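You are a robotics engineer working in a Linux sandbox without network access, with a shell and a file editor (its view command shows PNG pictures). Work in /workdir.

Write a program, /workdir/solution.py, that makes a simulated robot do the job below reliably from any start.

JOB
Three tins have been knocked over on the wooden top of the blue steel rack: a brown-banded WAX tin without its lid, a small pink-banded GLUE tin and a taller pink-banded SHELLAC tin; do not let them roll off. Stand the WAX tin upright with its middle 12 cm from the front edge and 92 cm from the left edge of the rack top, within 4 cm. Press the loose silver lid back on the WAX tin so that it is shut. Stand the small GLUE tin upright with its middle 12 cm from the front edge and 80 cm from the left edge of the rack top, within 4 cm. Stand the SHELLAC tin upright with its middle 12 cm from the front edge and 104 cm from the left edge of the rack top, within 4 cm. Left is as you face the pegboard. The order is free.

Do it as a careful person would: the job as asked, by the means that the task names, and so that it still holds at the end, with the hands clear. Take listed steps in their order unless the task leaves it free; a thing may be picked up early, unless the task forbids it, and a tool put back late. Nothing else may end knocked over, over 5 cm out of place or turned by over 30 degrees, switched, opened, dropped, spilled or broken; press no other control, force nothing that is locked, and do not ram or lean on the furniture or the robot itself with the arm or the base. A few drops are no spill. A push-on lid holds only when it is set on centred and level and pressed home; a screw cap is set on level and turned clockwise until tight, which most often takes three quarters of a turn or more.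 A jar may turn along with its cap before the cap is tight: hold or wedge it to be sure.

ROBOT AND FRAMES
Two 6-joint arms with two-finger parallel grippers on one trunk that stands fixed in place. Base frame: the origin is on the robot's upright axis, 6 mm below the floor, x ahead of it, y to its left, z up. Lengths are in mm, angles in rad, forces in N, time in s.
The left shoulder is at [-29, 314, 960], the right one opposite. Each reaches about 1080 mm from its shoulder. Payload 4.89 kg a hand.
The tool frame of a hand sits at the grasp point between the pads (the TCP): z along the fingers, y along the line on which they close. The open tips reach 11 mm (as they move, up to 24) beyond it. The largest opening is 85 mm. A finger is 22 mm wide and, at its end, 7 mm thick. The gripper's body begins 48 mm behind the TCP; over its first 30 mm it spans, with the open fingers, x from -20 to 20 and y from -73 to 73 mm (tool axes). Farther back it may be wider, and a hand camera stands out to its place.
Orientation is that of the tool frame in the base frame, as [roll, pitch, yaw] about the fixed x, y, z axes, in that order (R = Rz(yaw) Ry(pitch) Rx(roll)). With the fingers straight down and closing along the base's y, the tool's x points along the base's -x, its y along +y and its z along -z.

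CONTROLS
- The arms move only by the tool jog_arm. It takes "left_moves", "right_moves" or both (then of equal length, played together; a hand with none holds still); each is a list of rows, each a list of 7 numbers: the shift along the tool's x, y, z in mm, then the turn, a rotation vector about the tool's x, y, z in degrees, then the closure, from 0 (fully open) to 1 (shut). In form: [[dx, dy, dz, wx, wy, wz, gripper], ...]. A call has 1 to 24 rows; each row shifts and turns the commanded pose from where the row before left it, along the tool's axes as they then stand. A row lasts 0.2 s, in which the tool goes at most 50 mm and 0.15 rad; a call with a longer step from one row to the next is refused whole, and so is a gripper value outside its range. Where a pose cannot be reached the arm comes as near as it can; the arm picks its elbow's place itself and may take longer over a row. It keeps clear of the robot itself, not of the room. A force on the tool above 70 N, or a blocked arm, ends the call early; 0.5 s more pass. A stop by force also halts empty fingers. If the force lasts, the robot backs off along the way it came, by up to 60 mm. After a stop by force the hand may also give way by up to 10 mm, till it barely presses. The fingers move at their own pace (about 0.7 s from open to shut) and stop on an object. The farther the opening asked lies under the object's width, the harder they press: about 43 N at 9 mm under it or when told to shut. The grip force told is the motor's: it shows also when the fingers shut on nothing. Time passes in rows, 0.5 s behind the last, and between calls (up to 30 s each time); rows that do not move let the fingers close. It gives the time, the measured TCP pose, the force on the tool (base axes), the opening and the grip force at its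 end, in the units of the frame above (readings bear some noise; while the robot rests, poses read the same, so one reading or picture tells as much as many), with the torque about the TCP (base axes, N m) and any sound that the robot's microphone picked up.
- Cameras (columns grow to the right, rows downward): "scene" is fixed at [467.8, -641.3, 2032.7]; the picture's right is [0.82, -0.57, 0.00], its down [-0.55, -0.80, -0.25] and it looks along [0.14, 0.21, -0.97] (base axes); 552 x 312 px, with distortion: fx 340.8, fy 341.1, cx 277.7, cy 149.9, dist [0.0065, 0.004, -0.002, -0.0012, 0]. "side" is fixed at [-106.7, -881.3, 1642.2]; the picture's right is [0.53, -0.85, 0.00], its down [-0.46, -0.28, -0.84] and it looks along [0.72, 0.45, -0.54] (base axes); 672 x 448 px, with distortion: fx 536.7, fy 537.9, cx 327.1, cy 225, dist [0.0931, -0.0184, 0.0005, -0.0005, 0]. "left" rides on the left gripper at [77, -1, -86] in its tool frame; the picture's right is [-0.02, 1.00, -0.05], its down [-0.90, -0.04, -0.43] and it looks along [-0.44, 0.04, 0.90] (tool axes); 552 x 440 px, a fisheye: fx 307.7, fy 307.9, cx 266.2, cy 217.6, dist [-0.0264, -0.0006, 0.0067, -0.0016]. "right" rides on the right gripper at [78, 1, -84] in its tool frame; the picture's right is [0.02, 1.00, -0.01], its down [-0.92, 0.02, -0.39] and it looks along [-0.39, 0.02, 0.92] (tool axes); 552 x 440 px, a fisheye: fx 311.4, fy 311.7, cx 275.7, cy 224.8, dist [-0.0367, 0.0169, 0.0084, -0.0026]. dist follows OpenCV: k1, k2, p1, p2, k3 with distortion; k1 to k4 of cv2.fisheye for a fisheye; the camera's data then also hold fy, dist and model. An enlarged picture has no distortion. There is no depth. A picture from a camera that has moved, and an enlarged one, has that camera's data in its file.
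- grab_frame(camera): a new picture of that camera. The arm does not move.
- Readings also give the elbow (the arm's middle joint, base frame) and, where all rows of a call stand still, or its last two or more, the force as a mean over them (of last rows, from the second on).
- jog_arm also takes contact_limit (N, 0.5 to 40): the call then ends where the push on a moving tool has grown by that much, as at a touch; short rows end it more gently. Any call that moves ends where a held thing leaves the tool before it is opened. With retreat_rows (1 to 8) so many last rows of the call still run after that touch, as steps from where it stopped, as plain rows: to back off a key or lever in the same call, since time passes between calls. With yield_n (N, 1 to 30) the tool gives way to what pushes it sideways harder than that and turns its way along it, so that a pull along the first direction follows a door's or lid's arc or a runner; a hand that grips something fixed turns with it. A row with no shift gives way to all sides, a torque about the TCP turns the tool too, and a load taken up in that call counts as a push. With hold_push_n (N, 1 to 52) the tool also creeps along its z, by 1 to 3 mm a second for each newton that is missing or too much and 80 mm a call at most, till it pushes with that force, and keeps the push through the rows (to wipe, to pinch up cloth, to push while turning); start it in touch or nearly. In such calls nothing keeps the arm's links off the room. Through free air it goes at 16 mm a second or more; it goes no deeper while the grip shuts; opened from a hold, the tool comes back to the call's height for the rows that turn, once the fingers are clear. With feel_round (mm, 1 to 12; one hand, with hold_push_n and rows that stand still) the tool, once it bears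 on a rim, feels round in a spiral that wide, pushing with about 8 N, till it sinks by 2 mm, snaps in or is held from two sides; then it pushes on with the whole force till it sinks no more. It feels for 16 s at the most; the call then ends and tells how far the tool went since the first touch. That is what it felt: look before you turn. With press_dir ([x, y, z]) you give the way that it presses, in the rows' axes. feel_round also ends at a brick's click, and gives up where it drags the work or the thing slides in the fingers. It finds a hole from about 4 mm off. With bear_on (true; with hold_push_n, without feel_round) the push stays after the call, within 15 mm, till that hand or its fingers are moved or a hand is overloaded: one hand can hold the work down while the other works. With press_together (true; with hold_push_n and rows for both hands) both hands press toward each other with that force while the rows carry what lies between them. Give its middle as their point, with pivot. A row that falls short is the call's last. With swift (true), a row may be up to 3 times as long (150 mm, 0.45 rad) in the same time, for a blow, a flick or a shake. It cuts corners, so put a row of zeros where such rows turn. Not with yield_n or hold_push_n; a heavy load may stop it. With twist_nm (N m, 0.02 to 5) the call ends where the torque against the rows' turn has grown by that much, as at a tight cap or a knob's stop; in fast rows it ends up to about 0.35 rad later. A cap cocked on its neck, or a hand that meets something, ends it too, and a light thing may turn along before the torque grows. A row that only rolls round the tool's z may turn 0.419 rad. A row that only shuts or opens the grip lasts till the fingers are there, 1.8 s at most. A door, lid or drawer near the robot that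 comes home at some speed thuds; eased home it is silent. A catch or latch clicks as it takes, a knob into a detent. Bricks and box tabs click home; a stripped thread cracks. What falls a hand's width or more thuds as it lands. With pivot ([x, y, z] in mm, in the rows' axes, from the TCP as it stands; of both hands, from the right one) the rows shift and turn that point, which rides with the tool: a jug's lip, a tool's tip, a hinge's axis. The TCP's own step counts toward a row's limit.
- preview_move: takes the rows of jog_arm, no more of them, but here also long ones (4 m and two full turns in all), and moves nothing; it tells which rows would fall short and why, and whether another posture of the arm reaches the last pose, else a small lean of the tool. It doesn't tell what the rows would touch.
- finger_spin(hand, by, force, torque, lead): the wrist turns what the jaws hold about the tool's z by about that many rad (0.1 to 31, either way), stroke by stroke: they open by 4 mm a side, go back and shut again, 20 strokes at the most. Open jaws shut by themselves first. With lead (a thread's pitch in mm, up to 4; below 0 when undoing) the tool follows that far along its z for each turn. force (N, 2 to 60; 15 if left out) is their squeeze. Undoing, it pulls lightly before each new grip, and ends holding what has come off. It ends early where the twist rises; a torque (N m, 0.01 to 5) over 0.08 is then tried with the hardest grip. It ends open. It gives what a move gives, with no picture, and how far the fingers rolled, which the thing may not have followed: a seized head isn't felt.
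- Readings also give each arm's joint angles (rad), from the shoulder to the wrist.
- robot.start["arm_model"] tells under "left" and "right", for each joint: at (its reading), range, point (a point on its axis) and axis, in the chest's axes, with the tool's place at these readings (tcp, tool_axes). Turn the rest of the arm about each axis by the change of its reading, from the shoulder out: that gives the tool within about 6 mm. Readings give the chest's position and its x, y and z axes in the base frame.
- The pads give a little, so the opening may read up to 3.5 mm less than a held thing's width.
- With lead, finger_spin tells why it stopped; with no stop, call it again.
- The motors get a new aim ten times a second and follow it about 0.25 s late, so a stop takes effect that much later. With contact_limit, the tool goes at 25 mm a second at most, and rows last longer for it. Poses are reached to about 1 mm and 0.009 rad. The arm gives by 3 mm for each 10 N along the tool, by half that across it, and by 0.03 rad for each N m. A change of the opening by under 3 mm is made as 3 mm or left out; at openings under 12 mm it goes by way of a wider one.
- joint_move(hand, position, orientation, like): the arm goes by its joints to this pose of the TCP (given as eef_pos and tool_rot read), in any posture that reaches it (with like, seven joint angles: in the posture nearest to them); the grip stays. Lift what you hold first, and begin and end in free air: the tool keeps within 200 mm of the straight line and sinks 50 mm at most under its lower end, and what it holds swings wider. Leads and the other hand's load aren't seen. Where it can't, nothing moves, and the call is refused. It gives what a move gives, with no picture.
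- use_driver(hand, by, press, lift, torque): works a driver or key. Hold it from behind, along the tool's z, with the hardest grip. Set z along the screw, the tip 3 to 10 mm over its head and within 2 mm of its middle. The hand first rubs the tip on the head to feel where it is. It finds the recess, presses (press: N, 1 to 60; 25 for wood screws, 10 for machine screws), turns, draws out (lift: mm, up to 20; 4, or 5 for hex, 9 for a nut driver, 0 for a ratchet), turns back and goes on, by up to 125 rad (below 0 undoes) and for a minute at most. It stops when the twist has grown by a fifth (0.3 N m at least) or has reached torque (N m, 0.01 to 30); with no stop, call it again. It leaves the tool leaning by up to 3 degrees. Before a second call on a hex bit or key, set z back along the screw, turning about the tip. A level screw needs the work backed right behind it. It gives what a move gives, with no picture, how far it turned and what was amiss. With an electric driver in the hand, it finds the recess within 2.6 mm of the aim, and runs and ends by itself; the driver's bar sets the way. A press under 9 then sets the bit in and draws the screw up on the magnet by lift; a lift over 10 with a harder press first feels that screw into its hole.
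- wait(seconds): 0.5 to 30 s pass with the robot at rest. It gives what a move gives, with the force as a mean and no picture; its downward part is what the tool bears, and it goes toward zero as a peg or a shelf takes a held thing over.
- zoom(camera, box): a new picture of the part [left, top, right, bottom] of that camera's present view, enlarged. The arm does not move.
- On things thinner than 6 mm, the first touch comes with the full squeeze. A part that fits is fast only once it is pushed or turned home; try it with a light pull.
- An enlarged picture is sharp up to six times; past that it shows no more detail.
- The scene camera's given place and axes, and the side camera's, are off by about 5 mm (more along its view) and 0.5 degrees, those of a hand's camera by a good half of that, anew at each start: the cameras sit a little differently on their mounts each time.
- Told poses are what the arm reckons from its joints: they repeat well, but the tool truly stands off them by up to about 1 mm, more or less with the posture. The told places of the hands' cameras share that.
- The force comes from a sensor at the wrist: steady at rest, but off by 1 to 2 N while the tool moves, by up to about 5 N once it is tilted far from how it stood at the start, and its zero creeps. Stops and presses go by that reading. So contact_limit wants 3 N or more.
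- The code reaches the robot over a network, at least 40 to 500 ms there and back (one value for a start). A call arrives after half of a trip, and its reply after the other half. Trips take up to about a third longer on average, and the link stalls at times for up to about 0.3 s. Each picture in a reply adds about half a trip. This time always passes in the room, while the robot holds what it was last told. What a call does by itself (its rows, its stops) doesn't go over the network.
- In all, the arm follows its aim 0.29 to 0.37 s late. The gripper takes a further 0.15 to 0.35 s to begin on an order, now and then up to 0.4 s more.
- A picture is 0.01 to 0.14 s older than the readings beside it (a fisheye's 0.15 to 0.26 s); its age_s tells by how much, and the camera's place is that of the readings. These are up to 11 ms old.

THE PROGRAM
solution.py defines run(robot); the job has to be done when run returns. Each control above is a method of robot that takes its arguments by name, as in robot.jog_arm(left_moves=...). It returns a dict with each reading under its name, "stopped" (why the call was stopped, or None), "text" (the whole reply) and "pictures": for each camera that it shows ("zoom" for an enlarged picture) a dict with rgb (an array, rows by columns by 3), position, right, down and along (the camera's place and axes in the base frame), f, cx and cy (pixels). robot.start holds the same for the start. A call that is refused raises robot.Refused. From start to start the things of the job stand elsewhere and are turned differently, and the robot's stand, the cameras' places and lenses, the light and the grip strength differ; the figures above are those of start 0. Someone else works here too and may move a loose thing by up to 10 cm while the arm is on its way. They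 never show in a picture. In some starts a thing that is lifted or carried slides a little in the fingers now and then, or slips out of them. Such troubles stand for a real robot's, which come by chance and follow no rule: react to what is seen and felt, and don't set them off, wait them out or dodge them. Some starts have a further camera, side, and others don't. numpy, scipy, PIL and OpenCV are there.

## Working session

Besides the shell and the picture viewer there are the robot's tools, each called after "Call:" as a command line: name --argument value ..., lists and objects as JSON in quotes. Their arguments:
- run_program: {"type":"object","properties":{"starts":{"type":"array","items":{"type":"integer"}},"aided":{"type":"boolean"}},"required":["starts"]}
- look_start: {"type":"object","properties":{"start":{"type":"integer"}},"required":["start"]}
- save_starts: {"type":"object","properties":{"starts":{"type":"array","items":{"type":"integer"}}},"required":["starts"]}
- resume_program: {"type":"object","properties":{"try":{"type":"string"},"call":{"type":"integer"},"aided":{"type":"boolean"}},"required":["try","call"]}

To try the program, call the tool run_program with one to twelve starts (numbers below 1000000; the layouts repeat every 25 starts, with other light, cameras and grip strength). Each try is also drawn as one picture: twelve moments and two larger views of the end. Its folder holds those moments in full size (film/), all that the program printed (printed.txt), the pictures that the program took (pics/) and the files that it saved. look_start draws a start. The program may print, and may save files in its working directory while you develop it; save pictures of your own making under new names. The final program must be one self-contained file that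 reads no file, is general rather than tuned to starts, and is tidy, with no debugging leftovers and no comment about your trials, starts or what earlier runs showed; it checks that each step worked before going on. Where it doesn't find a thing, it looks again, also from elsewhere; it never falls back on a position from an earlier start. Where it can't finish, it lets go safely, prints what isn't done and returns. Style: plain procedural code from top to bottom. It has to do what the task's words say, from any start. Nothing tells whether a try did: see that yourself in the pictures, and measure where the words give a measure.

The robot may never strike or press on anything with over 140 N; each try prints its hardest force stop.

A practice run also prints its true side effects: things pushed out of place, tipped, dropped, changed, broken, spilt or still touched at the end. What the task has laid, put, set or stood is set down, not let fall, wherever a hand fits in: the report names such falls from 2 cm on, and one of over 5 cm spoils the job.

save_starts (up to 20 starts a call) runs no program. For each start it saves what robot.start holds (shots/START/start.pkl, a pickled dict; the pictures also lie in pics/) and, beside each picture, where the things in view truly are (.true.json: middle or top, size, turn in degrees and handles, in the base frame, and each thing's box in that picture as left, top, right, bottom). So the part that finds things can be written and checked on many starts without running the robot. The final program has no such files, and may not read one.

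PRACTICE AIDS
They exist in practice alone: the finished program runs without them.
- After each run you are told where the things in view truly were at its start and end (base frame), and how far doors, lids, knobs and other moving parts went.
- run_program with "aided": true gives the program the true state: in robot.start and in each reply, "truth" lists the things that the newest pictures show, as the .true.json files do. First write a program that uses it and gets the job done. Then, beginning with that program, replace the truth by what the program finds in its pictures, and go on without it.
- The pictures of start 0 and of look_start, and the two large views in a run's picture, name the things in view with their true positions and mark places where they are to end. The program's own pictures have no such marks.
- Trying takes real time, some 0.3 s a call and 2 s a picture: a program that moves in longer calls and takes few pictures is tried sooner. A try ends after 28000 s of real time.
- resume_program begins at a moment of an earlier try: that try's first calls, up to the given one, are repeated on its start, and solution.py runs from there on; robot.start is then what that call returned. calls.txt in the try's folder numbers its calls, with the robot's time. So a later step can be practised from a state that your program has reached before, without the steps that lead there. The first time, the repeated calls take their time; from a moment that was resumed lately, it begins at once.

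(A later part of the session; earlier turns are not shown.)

```bash
cd /workdir && cat src/40_move.py src/50_cam.py src/60_fit.py
```

```text
# ---------------------------------------------------------------- moving

def other_hand(hand):
    return HANDS[hand == "left"]


def tool_now(job, hand):
    state = job["state"]
    rotation = Rotation.from_euler("xyz", state[hand + "_tool_rot"]).as_matrix()
    return inverse(job["rack"]) @ make_pose(rotation, state[hand + "_eef_pos"])


def joints_now(job, hand):
    return solve_joints(job, hand, tool_now(job, hand))[0]


def opening_now(job, hand):
    return job["state"][hand + "_opening"]


def jog(job, hand, rows, **options):
    """Play rows of shifts and turns with the present grip; tell whether all of them ran."""
    closure = float(np.clip(1 - job["opening"][hand] / FULL_OPENING, 0, 1))
    rows = [[float(value) for value in row] + [closure] for row in rows]
    for first in range(0, len(rows), 24):
        job["state"] = job["robot"].jog_arm(**{hand + "_moves": rows[first:first + 24]}, **options)
        job["heard"] += job["state"].get("heard") or ""
        if job["state"]["stopped"]:
            return False
    return True


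def follow(job, hand, poses, stride=40.0, swing=0.13, **options):
    """Move the tool through the poses, by at most stride mm and swing rad a row."""
    poses = np.array([tool_now(job, hand), *poses])
    steps = [pose_step(a, b) for a, b in zip(poses, poses[1:])]
    effort = [max(np.linalg.norm(d) / stride, np.linalg.norm(w) / swing, 1e-6) for d, w in steps]
    clock = np.concatenate([[0], np.cumsum(effort)])
    pace = np.concatenate([[0.5], np.ones(int(clock[-1])), [0.5]])
    rows, last = [], poses[0]
    for moment in np.cumsum(pace) * clock[-1] / pace.sum():
        leg = min(np.searchsorted(clock, moment), len(steps)) - 1
        share = (moment - clock[leg]) / effort[leg]
        pose = poses[leg] @ make_pose(turn(steps[leg][1], share), share * steps[leg][0])
        offset, spin = pose_step(last, pose)
        rows.append([*offset, *np.degrees(spin)])
        last = pose
    return jog(job, hand, rows, **options)


def distance_left(job, hand, pose):
    return np.linalg.norm((tool_now(job, hand) - pose)[:3, 3])


def set_grip(job, hand, opening):
    job["opening"][hand] = opening
    jog(job, hand, np.zeros((3, 6)))


def load_on(job, hand):
    """The weight that the wrist feels, in N."""
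    jog(job, hand, np.zeros((3, 6)))
    return -job["state"][hand + "_wrist_force"][2]


def nearest_joints(job, hand, poses):
    return np.clip(solve_joints(job, hand, poses)[0], JOINT_LOW + 0.001, JOINT_HIGH - 0.001)


def joint_line(job, hand, start, end):
    count = int(np.abs(end - start).max() / 0.04) + 2
    return arm_links(job, hand, np.linspace(start, end, count))[0]


def free_path(job, hand, goal):
    """Tool poses that take the empty hand to the goal clear of everything, or None."""
    solids, opening = surroundings(job), job["opening"][hand]
    start, end = nearest_joints(job, hand, np.array([tool_now(job, hand), goal]))
    ends = arm_links(job, hand, np.array([start, end]))[0]
    end_gaps = clearance(job, hand, ends, opening, solids)[0]

    def clear(poses):
        away = np.linalg.norm(poses[:, None, :3, 3] - ends[:, :3, 3], axis=-1)
        needed = np.minimum(35, (end_gaps - 3 + 0.1 * away).min(-1))
        return (clearance(job, hand, poses, opening, solids)[0] >= needed).all()

    random = np.random.default_rng(0)
    for attempt in range(200):
        stops = [start, end]
        if attempt:
            backed = shift(random.uniform([-120, -180, 20], [40, 0, 200], (2, 3))) @ ends
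            stops[1:1] = nearest_joints(job, hand, backed)
        if attempt > 30:
            middle = (stops[1] + stops[2]) / 2 + random.normal(0, 0.3, 6)
            stops.insert(2, np.clip(middle, JOINT_LOW + 0.05, JOINT_HIGH - 0.05))
        poses = np.concatenate([joint_line(job, hand, a, b) for a, b in zip(stops, stops[1:])])
        if clear(poses):
            return poses
    return None


def travel(job, hand, goal):
    poses = free_path(job, hand, goal)
    return poses is not None and follow(job, hand, poses) and distance_left(job, hand, goal) < 10


def rest_pose(job, hand):
    """High above the arm's own side of the trunk, with the fingers down."""
    return inverse(job["rack"]) @ mirror(hand) @ make_pose(frame(-Z, -X), [350, -330, 1290]) @ mirror(hand)


def park(job, hand):
    goal = rest_pose(job, hand)
    return distance_left(job, hand, goal) < 20 or travel(job, hand, goal)


# ---------------------------------------------------------------- cameras

def camera_pose(picture):
    """Where a picture was taken from, in the base frame."""
    return make_pose(frame(picture["along"], picture["right"]), picture["position"])


def project(view, points):
    """Pixel columns and rows of points."""
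    x, y, z = np.moveaxis((points - view["pose"][:3, 3]) @ view["pose"][:3, :3], -1, 0)
    aside, k = np.hypot(x, y) + 1e-9, view.get("dist", np.zeros(5))
    if view.get("model") == "fisheye":
        angle = np.minimum(np.arctan2(aside, z), 1.4)
        scale = angle * np.polyval([k[3], k[2], k[1], k[0], 1], angle ** 2) / aside
    else:
        slope = np.minimum(aside / np.maximum(z, 1e-3), 1.6)
        scale = slope * np.polyval([k[4], k[1], k[0], 1], slope ** 2) / aside
    return np.stack([view["f"] * scale * x + view["cx"],
                     view.get("fy", view["f"]) * scale * y + view["cy"]], -1)


def sample(image, pixels):
    """Values of an image at any array of pixels; zero outside it."""
    flat = pixels.reshape(-1, 2).astype(np.float32)
    rows = np.resize(flat, (len(flat) // 512 + 1, 512, 2))
    values = cv2.remap(image, rows, None, cv2.INTER_LINEAR).reshape(-1, *image.shape[2:])
    return values[:len(flat)].reshape(pixels.shape[:-1] + image.shape[2:])


def tones(rgb, blur):
    """Lightness, red over green and green over blue, as logs."""
    red, green, blue = cv2.split(np.log(cv2.GaussianBlur(np.float32(rgb), (0, 0), blur) + 10))
    light = (red + green + blue) / 3
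    return cv2.merge([light, red - green + 0.07 * light, green - blue + 0.14 * light])


def find_mount(job, hand, picture):
    """The camera's pose on the open hand, corrected by where it sees the pads' light flanks."""
    told = inverse(job["rack"] @ tool_now(job, hand)) @ camera_pose(picture)
    view, light = dict(picture, pose=told), tones(picture["rgb"], 1.5)[..., 0].copy()
    middle = opening_now(job, hand) / 2 + 4.1
    pairs = [((middle + 1.6 * side, z), (middle + 3.8 * side, z))
             for side in (-1, 1) for z in np.linspace(-22, -6, 5)]
    pairs += [((middle + y, -25.2), (middle + y, -28.0)) for y in (-1.5, -0.5, 0.5, 1.5)]
    pairs += [((middle, z), (middle - 4.5, z)) for z in (0, 4)]
    points = np.array([[(12, side * y, z - 0.4) for y, z in pair] for pair in pairs for side in (-1, 1)])

    def contrast(offsets):
        seen = sample(light, project(view, points - offsets[:, None, None]))
        return np.clip(seen[..., 0] - seen[..., 1], -0.8, 0.8).mean(-1) - seen[..., 0].std(-1)

    offsets = grid(*[np.arange(-7.0, 7.5)] * 3)
    start = offsets[(contrast(offsets) - 0.001 * dot(offsets, offsets)).argmax()]
    offset, score = climb(contrast, start, [0.7] * 3)
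    return shift(offset) @ told if score > 0.12 else told


def hand_mask(job, hand, view):
    """1 where a hand camera looks past its own hand."""
    free = np.ones(view["rgb"].shape[:2], np.float32)
    balls = hand_balls(opening_now(job, hand))
    balls = balls[balls[:, 2] > -90]
    directions = unit(grid(*[(-1, -0.3, 0.3, 1)] * 3))
    for centre, radius in zip(balls[:, :3], balls[:, 3]):
        pixels = project(dict(view, pose=job["mount"][hand]), centre + (radius + 2.5) * directions)
        cv2.fillConvexPoly(free, cv2.convexHull(np.int32(pixels)), 0)
    lit = np.float32(cv2.blur(view["rgb"].max(-1), (9, 9)) > 6)
    return free * cv2.erode(lit, np.ones((15, 15)), borderType=cv2.BORDER_CONSTANT, borderValue=0)


def make_view(job, picture, hand=None):
    """A picture with its tones and its pose in the rack frame."""
    view = dict(picture, tone=tones(picture["rgb"], 0.9))
    if hand:
        view.update(pose=tool_now(job, hand) @ job["mount"][hand], free=hand_mask(job, hand, view))
    else:
        view.update(pose=inverse(job["rack"]) @ camera_pose(picture),
                    free=np.ones(picture["rgb"].shape[:2], np.float32))
    return view


def take_view(job, hand):
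    return make_view(job, job["robot"].grab_frame(camera=hand)["pictures"][hand], hand)


def in_sight(view, points, solids):
    """Which points show in a view, hidden neither by the hand nor by one of the solids."""
    seen = sample(view["free"], project(view, points)) > 0.99
    way = view["pose"][:3, 3] - points
    steps = np.minimum(np.arange(8, 330, 8), np.linalg.norm(way, axis=-1, keepdims=True))
    rays = points[:, None] + steps[..., None] * unit(way)[:, None]
    for solid in solids:
        seen &= distance_to(solid, rays).min(-1) > 1
    return seen


def label_materials(view, solids):
    """Add to a view how likely each pixel shows each material."""
    top = grid(np.arange(20, RACK_LENGTH, 15), np.arange(15, 290, 15), [2])
    top = top[sample(view["free"], project(view, top)) > 0.99]
    top = top[np.argsort(np.linalg.norm(top - view["pose"][:3, 3], axis=-1))[:1400]]
    bare = in_sight(view, top, solids) & (sample(view["rgb"], project(view, top)).max(-1) < 235)
    samples = sample(view["tone"], project(view, top[bare]))
    if len(samples) < 30:
        samples = view["tone"][view["free"] > 0]
    dim, bright = np.percentile(samples[:, 0], [10, 75])
    wood = np.median(samples[(samples[:, 0] >= dim) & (samples[:, 0] <= bright)], 0)
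    tone = np.clip(view["tone"] - wood, [-1.2, -0.3, -0.5], [0.7, 0.45, 0.85]).astype(np.float32)
    chance = {name: np.exp(-0.5 * (((tone - np.float32(mean)) / np.float32(spread)) ** 2).sum(-1))
              for name, (mean, spread) in MATERIALS.items()}
    total = sum(chance.values()) + 0.003
    view["is"] = {name: view["free"] * value / total for name, value in chance.items()}


def viewing_pose(job, hand, eye, target):
    """A clear tool pose whose camera sees the target from near the eye point, and its cost."""
    offsets = grid((0, -60, -120, -200, -300, 60, 130), (0, -50, -110, -180), (0, -60, 60))
    eyes = np.array(eye, float) + offsets
    rolls = np.radians([0, -20, 20, -45, 45, -70, 70])
    past_fingers = turn(X, -0.2)
    cameras = make_pose(frame(target - eyes, -X)[:, None] @ turn(Z, rolls) @ past_fingers, eyes[:, None])
    poses = cameras @ inverse(job["mount"][hand])
    gaps, joints = clearance(job, hand, poses, FULL_OPENING, surroundings(job))
    cost = np.linalg.norm(offsets, axis=-1)[:, None] + 70 * np.abs(rolls)
    cost += 200 * np.maximum(0, 0.6 - joints[..., 2]) + 200 * np.maximum(0, 0.6 - np.sin(joints[..., 4]))
    cost[gaps < 40] = np.inf
    best = np.unravel_index(cost.argmin(), cost.shape)
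    return poses[best], cost[best]


# ---------------------------------------------------------------- fitting shapes to edges

def line_points(start, end, count):
    """Edge points along a line, in rows of place, direction and the step in tone (not known here)."""
    points = np.linspace(start, end, count + 2)[1:-1]
    return np.hstack([points, np.tile(unit(np.subtract(end, start)), (count, 1)), 0 * points])


def cylinder_outline(solid, eye):
    """The edges of a cylinder that show from an eye point, all in the cylinder's own frame."""
    radius, half = solid["half"]
    facing = np.arctan2(eye[1], eye[0])
    limit = np.arccos(min(1.0, radius / np.hypot(eye[0], eye[1])))
    parts = []
    for side in (-1, 1) if limit > 0.5 else ():
        out = radius * arm_plane(facing + side * limit)[0]
        parts.append(line_points(out - half * Z, out + half * Z, int(half / 3)))
    angles = np.linspace(-np.pi, np.pi, 48, endpoint=False)
    out, along = arm_plane(facing + angles)
    for level, width, step in solid["rings"]:
        whole = abs(level) == 1 and level * eye[2] > half
        ring = np.hstack([width * radius * out + level * half * Z, along, np.tile(step, (len(out), 1))])
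        parts.append(ring if whole else ring[np.abs(angles) < limit - 0.2])
    return np.vstack(parts)


def box_outline(solid, eye):
    half, parts = solid["half"], []
    for a, b in itertools.combinations(grid(*[(-1, 1)] * 3), 2):
        if (a != b).sum() == 1 and ((a == b) & (a * eye > half)).any():
            parts.append(line_points(a * half, b * half, int(half[a != b][0] / 5)))
    return np.vstack(parts)


def rack_outline(solid, eye):
    """The edges of the wooden top near the eye; the wood lies a little inside the steel frame."""
    corners = [(4, 3, 0), (RACK_LENGTH - 4, 3, 0), (RACK_LENGTH - 4, RACK_DEPTH - 5, 0), (4, RACK_DEPTH - 5, 0)]
    edges = np.vstack([line_points(corners[i - 1], corners[i], n) for i, n in enumerate((36, 120, 14, 60))])
    return edges[np.abs(edges[:, 0] - eye[0]) < 520]


def find_edges(view, points, directions, steps, reach):
    """For model edge points: the nearest clear edge in the picture, its normal and its weight."""
    pixels = project(view, points)
    along = unit(project(view, points + directions) - pixels)
    across = along[:, ::-1] * [-1, 1]
    scale = view["f"] / np.linalg.norm(points.mean(0) - view["pose"][:3, 3])
    reach = max(2.5, reach * scale)
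    offsets = np.arange(-int(2 * reach) - 3, int(2 * reach) + 4) / 2
    spots = pixels[:, None] + offsets[:, None] * across[:, None]
    profile = np.mean([sample(view["tone"], spots + k * along[:, None]) for k in (-2, 0, 2)], 0)
    change, expected = (profile[:, 4:] - profile[:, :-4]) * [1, 2, 2], unit(steps[:, None] * [1, 2, 2])
    strength = np.where(expected.any(-1), np.maximum(dot(change, expected), 0), np.linalg.norm(change, axis=-1))
    before, here, after = strength[:, :-2], strength[:, 1:-1], strength[:, 2:]
    offsets = offsets[3:-3]
    peaks = (here >= before) & (here > after)
    rating = peaks * np.minimum(here, 0.25) * np.exp(-0.7 * (offsets / reach) ** 2)
    pick = np.arange(len(points)), rating.argmax(1)
    nudge = (after - before)[pick] / (4 * np.maximum((2 * here - before - after)[pick], 1e-6))
    found = pixels + (offsets[pick[1]] + np.clip(nudge, -0.25, 0.25))[:, None] * across
    weight = peaks[pick] * np.clip((here[pick] - 0.025) / 0.05, 0, 1) * sample(view["free"], found)
    return found, across, weight


def fit_edges(views, solid, slack, others, reaches=(9, 6, 4, 3)):
    """Shift, turn and scale a solid until its edges lie on those in the views.

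    slack tells how far it may go: three shifts (mm), three turns (rad) and a share of each size.
    The result's "match" is the share of its "seen" outline points that lie on an edge.
    """
    slack, first, change = np.array(slack, float), solid, np.zeros(len(slack))
    sizes = [0, 0, 1] if len(solid["half"]) == 2 else [0, 1, 2]

    def shaped(values):
        values = values * slack
        rotation = turn(values[3:6], 1.0) @ first["pose"][:3, :3]
        half = first["half"] * (1 + values[6:])
        rise = (half[-1] - first["half"][-1]) * abs(rotation[2, 2])
        return dict(first, half=half, pose=make_pose(rotation, first["pose"][:3, 3] + values[:3] + rise * Z))

    def misses(values, matches):
        now = shaped(values)
        return np.concatenate([
            dot(project(view, transform(now["pose"], local * now["half"][sizes])) - found, across) / blur
            for view, local, blur, found, across, _ in matches])

    for reach in reaches:
        matches = []
        for view in views:
            eye = transform(inverse(solid["pose"]), view["pose"][None, :3, 3])[0]
            edge = solid["outline"](solid, eye)
            edge = edge[in_sight(view, transform(solid["pose"], edge[:, :3]), others)]
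            if len(edge) > 8:
                points = transform(solid["pose"], edge[:, :3])
                blur = 1 + 0.3 * view["f"] / np.linalg.norm(points.mean(0) - view["pose"][:3, 3])
                edges = find_edges(view, points, edge[:, 3:6] @ solid["pose"][:3, :3].T, edge[:, 6:], reach)
                matches.append((view, edge[:, :3] / solid["half"][sizes], blur, *edges))
        if not matches:
            return dict(first, match=0.0, seen=0)
        weight = np.concatenate([match[-1] for match in matches])
        change = least_squares(lambda v: np.concatenate([weight * misses(v, matches), np.repeat(v / 2, 24)]),
                               change, loss="cauchy", f_scale=max(1.0, reach / 4), max_nfev=12).x
        solid = shaped(change)
    return dict(solid, match=np.mean(weight * (np.abs(misses(change, matches)) < 1.5)), seen=len(weight))


# ---------------------------------------------------------------- finding the rack

def front_edge_evidence(views, spots, inward):
    """How much each spot looks like the top's front edge: warm wood behind it, none before it."""
    votes, seen = 0, 0
    for view in views:
        probes = [spots + depth * inward for depth in (14, 50, 110)] + [spots - 10 * inward - 10 * Z]
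        pixels = project(view, np.array(probes))
        warmth = sample(view["tone"][..., 1] + view["tone"][..., 2], pixels)
        free = sample(view["free"], pixels).min(0)
        step = warmth[:3].min(0) - warmth[3] - 0.5 * np.abs(warmth[0] - warmth[1])
        votes, seen = votes + free * (np.clip(step, 0, 0.3) - 0.1), seen + free
    return votes / np.sqrt(np.maximum(seen, 1))


def find_front_edge(views):
    """A rack frame somewhere on the front edge, from views in the base frame, or None."""
    def evidence(lines, stations):
        inward, leftward = arm_plane(lines[:, 0, None])
        spots = lines[:, 1, None, None] * inward - stations[:, None] * leftward + RACK_HEIGHT_ABOUT * Z
        return front_edge_evidence(views, spots, inward)

    def score(lines):
        return evidence(lines, np.arange(-900.0, 1500.0, 50.0)).clip(-0.03).sum(-1)

    lines = grid(np.radians(np.arange(-80, 80, 1.5)), np.arange(300, 900, 10))
    line, strength = climb(score, lines[score(lines).argmax()], [0.01, 5])
    if strength < 1.5:
        return None
    inward, leftward = arm_plane(line[0])
    return make_pose(frame(Z, -leftward), line[1] * inward + RACK_HEIGHT_ABOUT * Z)


def find_left_end(views, places):
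    """The place along the front edge where the blue beam, the posts and the top's end put it."""
    beam = grid(np.arange(10, RACK_LENGTH, 20), [0], [-36])
    posts = grid([20, RACK_LENGTH / 2, RACK_LENGTH - 20], [0], np.arange(-100, -300, -25))
    ends = grid([3, RACK_LENGTH - 3], np.arange(20, 230, 20), [0])
    offsets = places[:, None, None] * X
    votes, seen, end_score = 0, 0, 0
    for view in views:
        steel = np.vstack([beam, posts]) + offsets
        beside = np.vstack([np.tile([0, 14, 65], (len(beam), 1)), np.tile(55 * X, (len(posts), 1))])
        pixels = project(view, np.array([steel, steel - beside, steel + beside]))
        warmth = sample(view["tone"][..., 1] + view["tone"][..., 2], pixels)
        free = sample(view["free"], pixels).min(0) * (view["pose"][1, 3] < -60)
        votes = votes + free * (np.clip(warmth[1:].min(0) - warmth[0], 0, 0.3) - 0.1)
        seen = seen + free
        pixels = project(view, np.array([ends + offsets - 7 * X, ends + offsets + 7 * X]))
        step = np.linalg.norm(np.diff(sample(view["tone"], pixels), axis=0)[0], axis=-1)
        end_score += 3 * np.median(np.minimum(step, 0.3) * sample(view["free"], pixels).min(0), -1)
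    score = (votes / np.sqrt(np.maximum(seen, 1))).sum(-1) + end_score
    score += 0.3 * front_edge_evidence(views, beam * X + offsets, Y).sum(-1)
    return places[ndimage.gaussian_filter1d(score, 1.5).argmax()]


def move_rack(job, views, change):
    """Correct the rack frame and carry the views and things over into it."""
    job["rack"] = job["rack"] @ change
    for item in views + list(job["things"].values()):
        item["pose"] = inverse(change) @ item["pose"]


def refine_rack(job, views):
    """Fit the rack frame to the top's edges; tell how well they matched."""
    move_rack(job, views, shift(find_left_end(views, np.arange(-400.0, 400.0, 4.0)) * X))
    top = {"pose": np.eye(4), "half": np.ones(3), "outline": rack_outline}
    top = fit_edges(views, top, [20, 20, 15, 0, 0, 0.03, 0, 0, 0], [shelves()], (20, 14, 10, 6, 4))
    move_rack(job, views, top["pose"])
    return top["match"]
```

```bash
cd /workdir && cat src/70_find.py src/75_look.py
```

```text
# ---------------------------------------------------------------- finding the things

def side_patch(radius, low, high, rings):
    """Points on a band round a cylinder, in rows of place, normal and area."""
    angles, levels = grid(np.linspace(0, 2 * np.pi, 12, endpoint=False), (np.arange(rings) + 0.5) / rings).T
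    out = arm_plane(angles + levels)[0]
    area = np.full(len(out), 2 * np.pi * radius * (high - low) / len(out))
    return np.column_stack([radius * out + np.outer(low + levels * (high - low), Z), out, area])


def end_patch(radius, z):
    index = np.arange(14)
    places = radius * np.sqrt((index + 0.5) / 14)[:, None] * arm_plane(2.4 * index)[0] + z * Z
    return np.column_stack([places, np.tile(np.sign(z) * Z, (14, 1)), np.full(14, np.pi * radius ** 2 / 14)])


def halo_patch(radius, half):
    """Points beside a cylinder, with normals that make them count where they show next to it."""
    shell = side_patch(radius + 20, -half, half, 2)
    along = np.cross(Z, shell[:, 3:6])
    areas = (0.16 * radius * half, 0.16 * radius * half, 0.08 * radius ** 2, 0.08 * radius ** 2)
    return np.vstack([np.column_stack([shell[:, :3], normal + 0 * along, np.full(len(shell), area)])
                      for normal, area in zip((along, -along, Z, -Z), areas)])


def appearance(name, lidded=False):
    """A tin or the lid: its solid, and its surface as patches with the materials that they show."""
    def step(upper, lower):
        return np.subtract(MATERIALS[lower][0], MATERIALS[upper][0])

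    if name == "lid":
        half = LID_HEIGHT / 2
        metal = np.vstack([end_patch(LID_RADIUS, half), side_patch(LID_RADIUS, -half, half, 1)])
        return cylinder(np.eye(4), LID_RADIUS, LID_HEIGHT), [(metal, "metal"), (halo_patch(LID_RADIUS, half), "around")]
    radius, body, lid, band = TINS[name]
    is_open = name == "wax" and not lidded
    half = (body if is_open else body + lid) / 2
    band_foot, band_top, label_top = body * np.array([0.105, 0.41, 0.92]) - half
    solid = dict(cylinder(np.eye(4), radius, 2 * half), lid_from=np.inf if is_open else body - half)
    if is_open:
        solid["rings"][1] = (1, 1 - 2.9 / radius, step("brown", "metal"))
    solid["rings"] += [(band_foot / half, 1, step(band, "metal")), (band_top / half, 1, step("paper", band)),
                       (label_top / half, 1, step("metal", "paper"))]
    return solid, [(side_patch(radius, band_foot, band_top, 3), band),
                   (side_patch(radius, band_top, label_top, 3), "paper"),
                   (np.vstack([side_patch(radius, label_top, half, 1), end_patch(radius, -half)]), "metal"),
                   (end_patch(radius, half), "brown" if is_open else "metal"),
                   (halo_patch(radius, half), "around")]


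def unexplained(view, solids):
    """1 where none of the solids shows; and the same, but only against the rack top."""
    weight = view["free"].copy()
    for solid in solids:
        weight *= 1 - silhouette(view, solid)
    return weight, weight * silhouette(view, box(np.eye(4), [0, 6, -1], [RACK_LENGTH, RACK_DEPTH - 15, 0]))


def evidence_maps(view, explained):
    """For each material, how much each pixel speaks for it; nothing where a found thing shows."""
    shows, (weight, on_top) = view["is"], unexplained(view, explained)
    against = 0.6 * shows["wood"] + 0.4 * shows["carton"] + 0.4
    for_it = {"metal": shows["metal"] + 0.8 * shows["paper"], "pink": shows["pink"] + 0.15 * shows["paper"],
              "paper": shows["paper"] + 0.8 * shows["metal"] + 0.4 * shows["blue"],
              "brown": shows["brown"] + 0.6 * shows["carton"], "yellow": shows["yellow"]}
    maps = {name: weight * (1.4 * value - against) for name, value in for_it.items()}
    return dict(maps, around=on_top * -(shows["metal"] + shows["paper"]))


def carton_maps(view, explained):
    """How much each pixel looks like card, and how warm its colour is, with labels painted over."""
    def painted_over(image, outside):
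        image = np.where(on_top > 0.5, cv2.blur(image, (3, 3)), np.float32(outside))
        return cv2.morphologyEx(image, cv2.MORPH_CLOSE, cv2.getStructuringElement(cv2.MORPH_ELLIPSE, (33, 33)))

    weight, on_top = unexplained(view, explained)
    on_top *= 1 - cv2.dilate(view["is"]["yellow"], np.ones((7, 7)))
    card = painted_over(view["is"]["carton"] + view["is"]["brown"], 0)
    warmth = painted_over(view["tone"][..., 1] + view["tone"][..., 2], -1)
    label = view["is"]["paper"] + view["is"]["metal"]
    return {"top": on_top * (1.5 * card - 0.4) - 0.1 * weight, "warmth": cv2.merge([warmth, on_top]),
            "side": on_top * (1.5 * np.maximum(card, label) - 0.4) - 0.1 * weight}


def silhouette(view, solid):
    """1 where a solid shows in a view."""
    half = solid["half"]
    if len(half) == 2:
        angles, levels = grid(np.linspace(0, 2 * np.pi, 24), (-1, 1)).T
        pieces = [half[0] * arm_plane(angles)[0] + np.outer(levels * half[1], Z)]
    else:
        cuts = np.linspace(-1, 1, int(half[0] / 30) + 2)
        pieces = [grid(pair, (-1, 0, 1), (-1, 1)) * half for pair in zip(cuts, cuts[1:])]
    mask = np.zeros_like(view["free"])
    for piece in pieces:
        cv2.fillConvexPoly(mask, cv2.convexHull(np.int32(project(view, transform(solid["pose"], piece)))), 1)
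    return mask


def surface_evidence(views, maps, patches, poses):
    """How much of a surface's area in sight (mm2) agrees with the views, and that whole area.

    The poses may also stretch the surface. Both results are means over the views, nearer ones first.
    """
    stretch = np.linalg.norm(poses[:, :3, :3], axis=1)
    agreeing, whole, weights = 0, 0, 1e-3
    for view, evidence in zip(views, maps):
        to_eye = view["pose"][:3, 3] - poses[:, :3, 3]
        weight = sample(view["free"], project(view, poses[:, :3, 3])) * np.minimum(1, 2.5e5 / dot(to_eye, to_eye))
        if not weight.any():
            continue
        local_eye = (unit(to_eye)[:, None] @ poses[:, :3, :3])[:, 0] / stretch ** 2 * stretch.prod(-1)[:, None]
        for patch, material in patches:
            area = np.maximum(local_eye @ patch[:, 3:6].T, 0) * patch[:, 6] * weight[:, None]
            agreeing = agreeing + dot(area, sample(evidence[material], project(view, transform(poses, patch[:, :3]))))
            whole = whole + area.sum(-1) * (material != "around")
        weights = weights + weight
    return agreeing / (weights + 0.3) + np.zeros(len(poses)), whole / (weights + 0.3) + np.ones(len(poses))


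def carton_score(views, maps, values, depth):
    """How well boxes (x, y, heading, half sizes) show as card that is warmer than the wood beside it."""
    halves = np.clip(values[:, 3:], *CARTON_HALVES)
    poses = make_pose(turn(Z, values[:, 2]), np.column_stack([values[:, :2], halves[:, 2]]))
    points = grid(*[(-1, -0.75, -0.25, 0.25, 0.75, 1)] * 3)
    outward = np.trunc(points)
    on_face, on_edge = (np.abs(outward).sum(-1) == count for count in (1, 2))
    faces = np.column_stack([points, outward, np.full(len(points), 0.25)])[on_face]
    stretched = poses * np.column_stack([halves, np.ones(len(halves))])[:, None]
    patches = [(faces[faces[:, 5] > 0], "top"), (faces[faces[:, 5] == 0], "side")]
    area = surface_evidence(views, maps, patches, stretched)[0]
    probes = np.array([transform(poses, points[on_edge] * halves[:, None] + step * outward[on_edge])
                       for step in (-depth, depth)])
    steps, seen = 0, 20
    for view, evidence in zip(views, maps):
        eye = transform(inverse(poses), view["pose"][None, :3, 3])
        outline = (eye * outward[on_edge] > halves[:, None]).sum(-1) == 1
        inside, outside = sample(evidence["warmth"], project(view, probes))
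        weight = outline * inside[..., 1] * outside[..., 1] * np.minimum(1, 2.5e5 / dot(eye, eye))
        steps = steps + dot(weight, np.clip((inside - outside)[..., 0] / 0.15, -1, 1))
        seen = seen + weight.sum(-1)
    return steps / seen + area / 50000


def find_carton(views, explained):
    """The box that fits the carton's colour and edges and bears the raised tins best, or None."""
    maps = [carton_maps(view, explained) for view in views]
    raised = [solid["pose"][:3, 3] * [1, 1, 0] + 40 * Z for solid in explained if underside(solid, solid["pose"]) > 60]

    def refined(values, depth):
        return climb(lambda tries: carton_score(views, maps, tries, depth), values,
                     depth * np.array([1, 1, 0.012, 0.5, 0.5, 0.25]), rounds=6)

    usual = np.mean(CARTON_HALVES, 0)[:, None]
    seeds, fits = [], []
    for heading in np.radians(np.arange(-90, 90, 20)):
        tries = grid(np.arange(100, RACK_LENGTH - 80, 30), np.arange(60, 280, 30), [heading], *usual)
        seeds.append(refined(tries[carton_score(views, maps, tries, 24).argmax()], 12))
    for seed, _ in sorted(seeds, key=lambda seed: -seed[1])[:5]:
        best, score = refined(seed, 5)
        half = np.clip(best[3:], *CARTON_HALVES)
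        carton = box(make_pose(turn(Z, best[2]), [*best[:2], half[2]]), -half, half, 2)
        carton = fit_edges(views, carton, [8, 8, 0, 0, 0, 0.1, 0.05, 0.05, 0.08], explained, (9, 6, 4))
        overhang = distance_to(carton, np.reshape(raised, (-1, 3))).clip(0, 20).sum()
        if score > 0.25:
            fits.append((score + carton["match"] - 0.01 * overhang, carton))
    return max(fits, key=lambda fit: fit[0])[1] if fits else None


def find_candles(views, explained):
    patches = [(np.vstack([side_patch(1, -1, 1, 6), end_patch(1, 1)]), "yellow")]

    def poses(values):
        halves = np.clip(values[:, [2, 2, 3]], [35, 35, 38], [46, 46, 75])
        return make_pose(np.eye(3) * halves[:, None], np.column_stack([values[:, :2], halves[:, 2]]))

    def score(values):
        """What a candle there would add, less twice what speaks against it."""
        return (surface_evidence(views, maps, patches, poses(values))[0]
                + 2 * surface_evidence(views, doubts, patches, poses(values))[0])

    candles = []
    tries = grid(np.arange(40, RACK_LENGTH, 20), np.arange(30, 330, 20), [40], (45, 65))
    while len(candles) < 5:
        maps = [evidence_maps(view, explained + candles) for view in views]
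        doubts = [{"yellow": np.minimum(evidence["yellow"], 0)} for evidence in maps]
        best, area = climb(score, tries[score(tries).argmax()], [12, 12, 2, 8])
        if area < 1000:
            break
        pose = poses(best[None])[0]
        candles.append(cylinder(shift(pose[:3, 3]), pose[0, 0], 2 * pose[2, 2], 3))
    candles = [fit_edges(views, candle, [12, 12, 0, 0, 0, 0, 0.08, 0.12], explained + candles[:i] + candles[i + 1:])
               for i, candle in enumerate(candles)]
    return [candle for candle in candles if not any(
        other["match"] > candle["match"] and distance_to(other, candle["pose"][:3, 3]) < 10 for other in candles)]


def resting_poses(solid, values):
    """Poses of a cylinder from rows of x, y, heading, lean (0 upright) and the height it rests on."""
    x, y, heading, lean, floor = values.T
    radius, half = solid["half"]
    z = floor + radius * np.abs(np.sin(lean)) + half * np.abs(np.cos(lean))
    return make_pose(turn(Z, heading) @ turn(Y, lean), np.column_stack([x, y, z]))


def search_thing(views, maps, name, lidded, supports, others):
    """Likely places of a tin or the lid, standing or lying on the top or on one of the supports."""
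    solid, patches = appearance(name, lidded)
    stances = [(0, 0)]
    if name != "lid":
        stances += [(0, np.pi)] + [(heading, np.pi / 2) for heading in np.arange(16) * np.pi / 8]
    floor = grid(np.arange(20, RACK_LENGTH, 12), np.arange(4, RACK_DEPTH - 30, 12), [0])
    spots = np.vstack([floor] + [floor[distance_to(support, floor + support["pose"][2, 3] * Z) < 60]
                                 + (support["pose"][2, 3] + support["half"][-1]) * Z for support in supports])
    middles = spots + min(solid["half"]) * Z
    bare = sum(sample(view["is"]["wood"] + view["is"]["yellow"], project(view, middles)) for view in views)
    spots = spots[bare < 0.45 * sum(sample(view["free"], project(view, middles)) for view in views)]
    tries = np.array([(x, y, *stance, height) for x, y, height in spots for stance in stances]).reshape(-1, 5)

    def score(values):
        poses = resting_poses(solid, values)
        area = surface_evidence(views, maps, patches, poses)[0]
        for other in others:
            area -= 100 * np.maximum(0, min(solid["half"]) - 8 - distance_to(other, poses[:, :3, 3]))
        return area

    found, scores = [], score(tries) if len(tries) else np.zeros(1)
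    while len(found) < 4 and scores.max() > 0:
        seed = tries[scores.argmax()]
        scores[(np.abs(tries - seed)[:, [0, 1, 3, 4]] < [50, 50, 1, 20]).all(-1)] = 0
        best, area = climb(score, seed, [7, 7, 0.2, 0, 4 * (seed[4] > 0)], 5, 80)
        pose = resting_poses(solid, best[None])
        found.append(dict(solid, pose=pose[0], area=area, share=area / surface_evidence(views, maps, patches, pose)[1][0]))
    return found


def is_upright(solid):
    return solid["pose"][2, 2] > 0.95


def is_lying(solid):
    return abs(solid["pose"][2, 2]) < 0.5


def underside(solid, poses):
    """The height of a cylinder's lowest point in each of the poses."""
    radius, half = solid["half"]
    return poses[..., 2, 3] - half * np.abs(poses[..., 2, 2]) - radius * np.hypot(poses[..., 0, 2], poses[..., 1, 2])


def refit(views, solid, others, height_slack=0.0):
    """Fit a resting thing to the edges in the views."""
    slack = [25, 25, height_slack, 0, 0, 0.3 * is_lying(solid), *0 * solid["half"]]
    return fit_edges(views, solid, slack, others)


def find_things(views, lidded):
    """Everything on the rack top, by name."""
    for view in views:
        label_materials(view, [])
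    carton = find_carton(views, [])
    things, wanted = {}, list(TINS) + ([] if lidded else ["lid"])
    while wanted:
        maps = [evidence_maps(view, things.values()) for view in views]
        supports = [carton] if carton else []
        others = supports + list(things.values())
        names = [name for name in wanted if name != "lid"] or ["lid"]
        if names == ["lid"]:
            supports = [solid for solid in others if is_upright(solid)]
        options = [(name, solid) for name in names for solid in search_thing(views, maps, name, lidded, supports, others)]
        options = [(name, refit(views, solid, others, 8)) for name, solid in
                   sorted(options, key=lambda option: -option[1]["area"])[:5] if solid["share"] > 0.12]
        options = [option for option in options if option[1]["match"] > GOOD_MATCH]
        if options:
            name, things[name] = max(options, key=lambda option: option[1]["area"] * option[1]["match"] ** 2)
            names = [name]
        wanted = [name for name in wanted if name not in names]
    for number, candle in enumerate(find_candles(views, list(things.values()))):
        things[f"candle {number}"] = candle
    carton = find_carton(views, list(things.values())) or carton
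    if carton:
        things["carton"] = carton
    for name, solid in things.items():
        if name in (*TINS, "lid"):
            things[name] = refit(views, solid, [other for other in things.values() if other is not solid], 8)
    return things


# ---------------------------------------------------------------- looking round

def find_rack(job):
    """Set the rack frame roughly; where the rack doesn't show, tip the hands and look again."""
    robot = job["robot"]
    pictures = robot.start["pictures"]
    for _ in range(3):
        views = [make_view(job, pictures[hand], hand) for hand in HANDS] + [make_view(job, pictures["scene"])]
        edge = find_front_edge(views)
        if edge is not None:
            move_rack(job, views, edge)
            move_rack(job, views, shift(find_left_end(views, np.arange(-1600.0, 400.0, 8.0)) * X))
            return True
        for hand in HANDS:
            jog(job, hand, [[0, 0, -10, 0, 7, 0]] * 3)
        pictures = {camera: robot.grab_frame(camera=camera)["pictures"][camera] for camera in (*HANDS, "scene")}
    return False


def survey(job):
    """Look over the whole top, each time from somewhat other places, and find all things anew."""
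    unseen = {"unseen": box(np.eye(4), [0, 0, 0], [RACK_LENGTH, RACK_DEPTH, 230])}
    job["things"] = job["things"] or unseen
    if not all([park(job, hand) for hand in reversed(HANDS)]):
        return False
    job["things"], views = unseen, []
    aside = (0, 70, -70)[job["surveys"] % 3] * X
    job["surveys"] += 1
    for eye, target in np.array(SURVEY, float):
        nearer = min(HANDS, key=lambda side: np.linalg.norm(transform(job["rack"], eye[None]) - mirror(side)[:3, :3] @ ARM_FOOT))
        hand = "left" if eye[0] < 600 else "right" if eye[0] > 800 else nearer
        park(job, other_hand(hand))
        pose, cost = viewing_pose(job, hand, eye + aside, target)
        if cost < np.inf and travel(job, hand, pose):
            views.append(take_view(job, hand))
    if not views:
        return False
    if job["rack match"] < GOOD_MATCH:
        job["rack match"] = refine_rack(job, views)
    job["things"] = find_things(views, job["shut"])
    return job["rack match"] >= GOOD_MATCH


def confirm(job, view, name):
    """Fit a thing anew to one close view; tell whether it is still about where it was."""
    known = job["things"][name]
    seen = refit([view], known, others_than(job, name), 3)
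    if seen["match"] < GOOD_MATCH or np.linalg.norm((seen["pose"] - known["pose"])[:3, 3]) > 12:
        return False
    job["things"][name] = seen
    return True


def is_unchanged(job, view):
    """Tell whether the things that a view shows from near are still where they were."""
    for name, known in job["things"].items():
        others = others_than(job, name) + [shelves()]
        eye = transform(inverse(known["pose"]), view["pose"][None, :3, 3])[0]
        edges = transform(known["pose"], known["outline"](known, eye)[:, :3])
        if np.linalg.norm(eye) < 450 and in_sight(view, edges, others).sum() > max(15, 0.4 * len(edges)):
            seen = refit([view], known, others, 3)
            moved = np.linalg.norm((seen["pose"] - known["pose"])[:3, 3]) - 0.025 * np.linalg.norm(eye)
            if known["match"] > GOOD_MATCH and (seen["match"] < 0.45 or moved > 10):
                return False
    return True


def slid_poses(solid, held):
    """Poses in the tool frame to which a thing can slide and swing between the pads."""
    pads = shift((tip_reach(2 * solid["half"][0]) - 15) * Z)
    changes = grid(np.arange(-24, 25, 8), [0], np.arange(-56, 49, 8), np.arange(-1.2, 1.3, 0.2))
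    poses = pads @ make_pose(turn(Y, changes[:, 3]), np.zeros(3)) @ inverse(pads) @ held @ shift(changes[:, :3])
    x, y, z = (inverse(poses) @ pads)[:, :3, 3].T
    return poses[(np.hypot(x, y) < 22) & (np.abs(z) < solid["half"][1] + 15)]


def look_in_hand(job, view, move):
    """Find how the held thing now sits in the fingers; tell whether it showed clearly."""
    hand, held = move["hand"], inverse(move["hold"])
    solid, view = job["things"][move["name"]], dict(view, pose=job["mount"][hand])

    def rating(fit):
        slide, swing = np.linalg.norm(pose_step(held, fit["pose"]), axis=-1)
        return fit["match"] * fit["seen"] / (fit["seen"] + 12) - 0.001 * slide - 0.05 * swing

    def best_fits(poses, reaches):
        fits = [fit_edges([view], dict(solid, pose=pose), [10, 2, 10, 0, 0.2, 0, 0, 0], [], reaches) for pose in poses]
        return sorted(fits, key=rating, reverse=True)

    best = best_fits([held], (2, 2, 1.5, 1.5))[0]
    if best["match"] < 0.76:
        rough = best_fits(slid_poses(solid, held), (5,))
        best = max(best, best_fits([fit["pose"] for fit in rough[:30]], (4, 3, 2, 1.5))[0], key=rating)
    if best["match"] > CLEAR_MATCH:
        move["hold"] = inverse(best["pose"])
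    solid["pose"] = tool_now(job, hand) @ inverse(move["hold"])
    return best["match"] > CLEAR_MATCH
```

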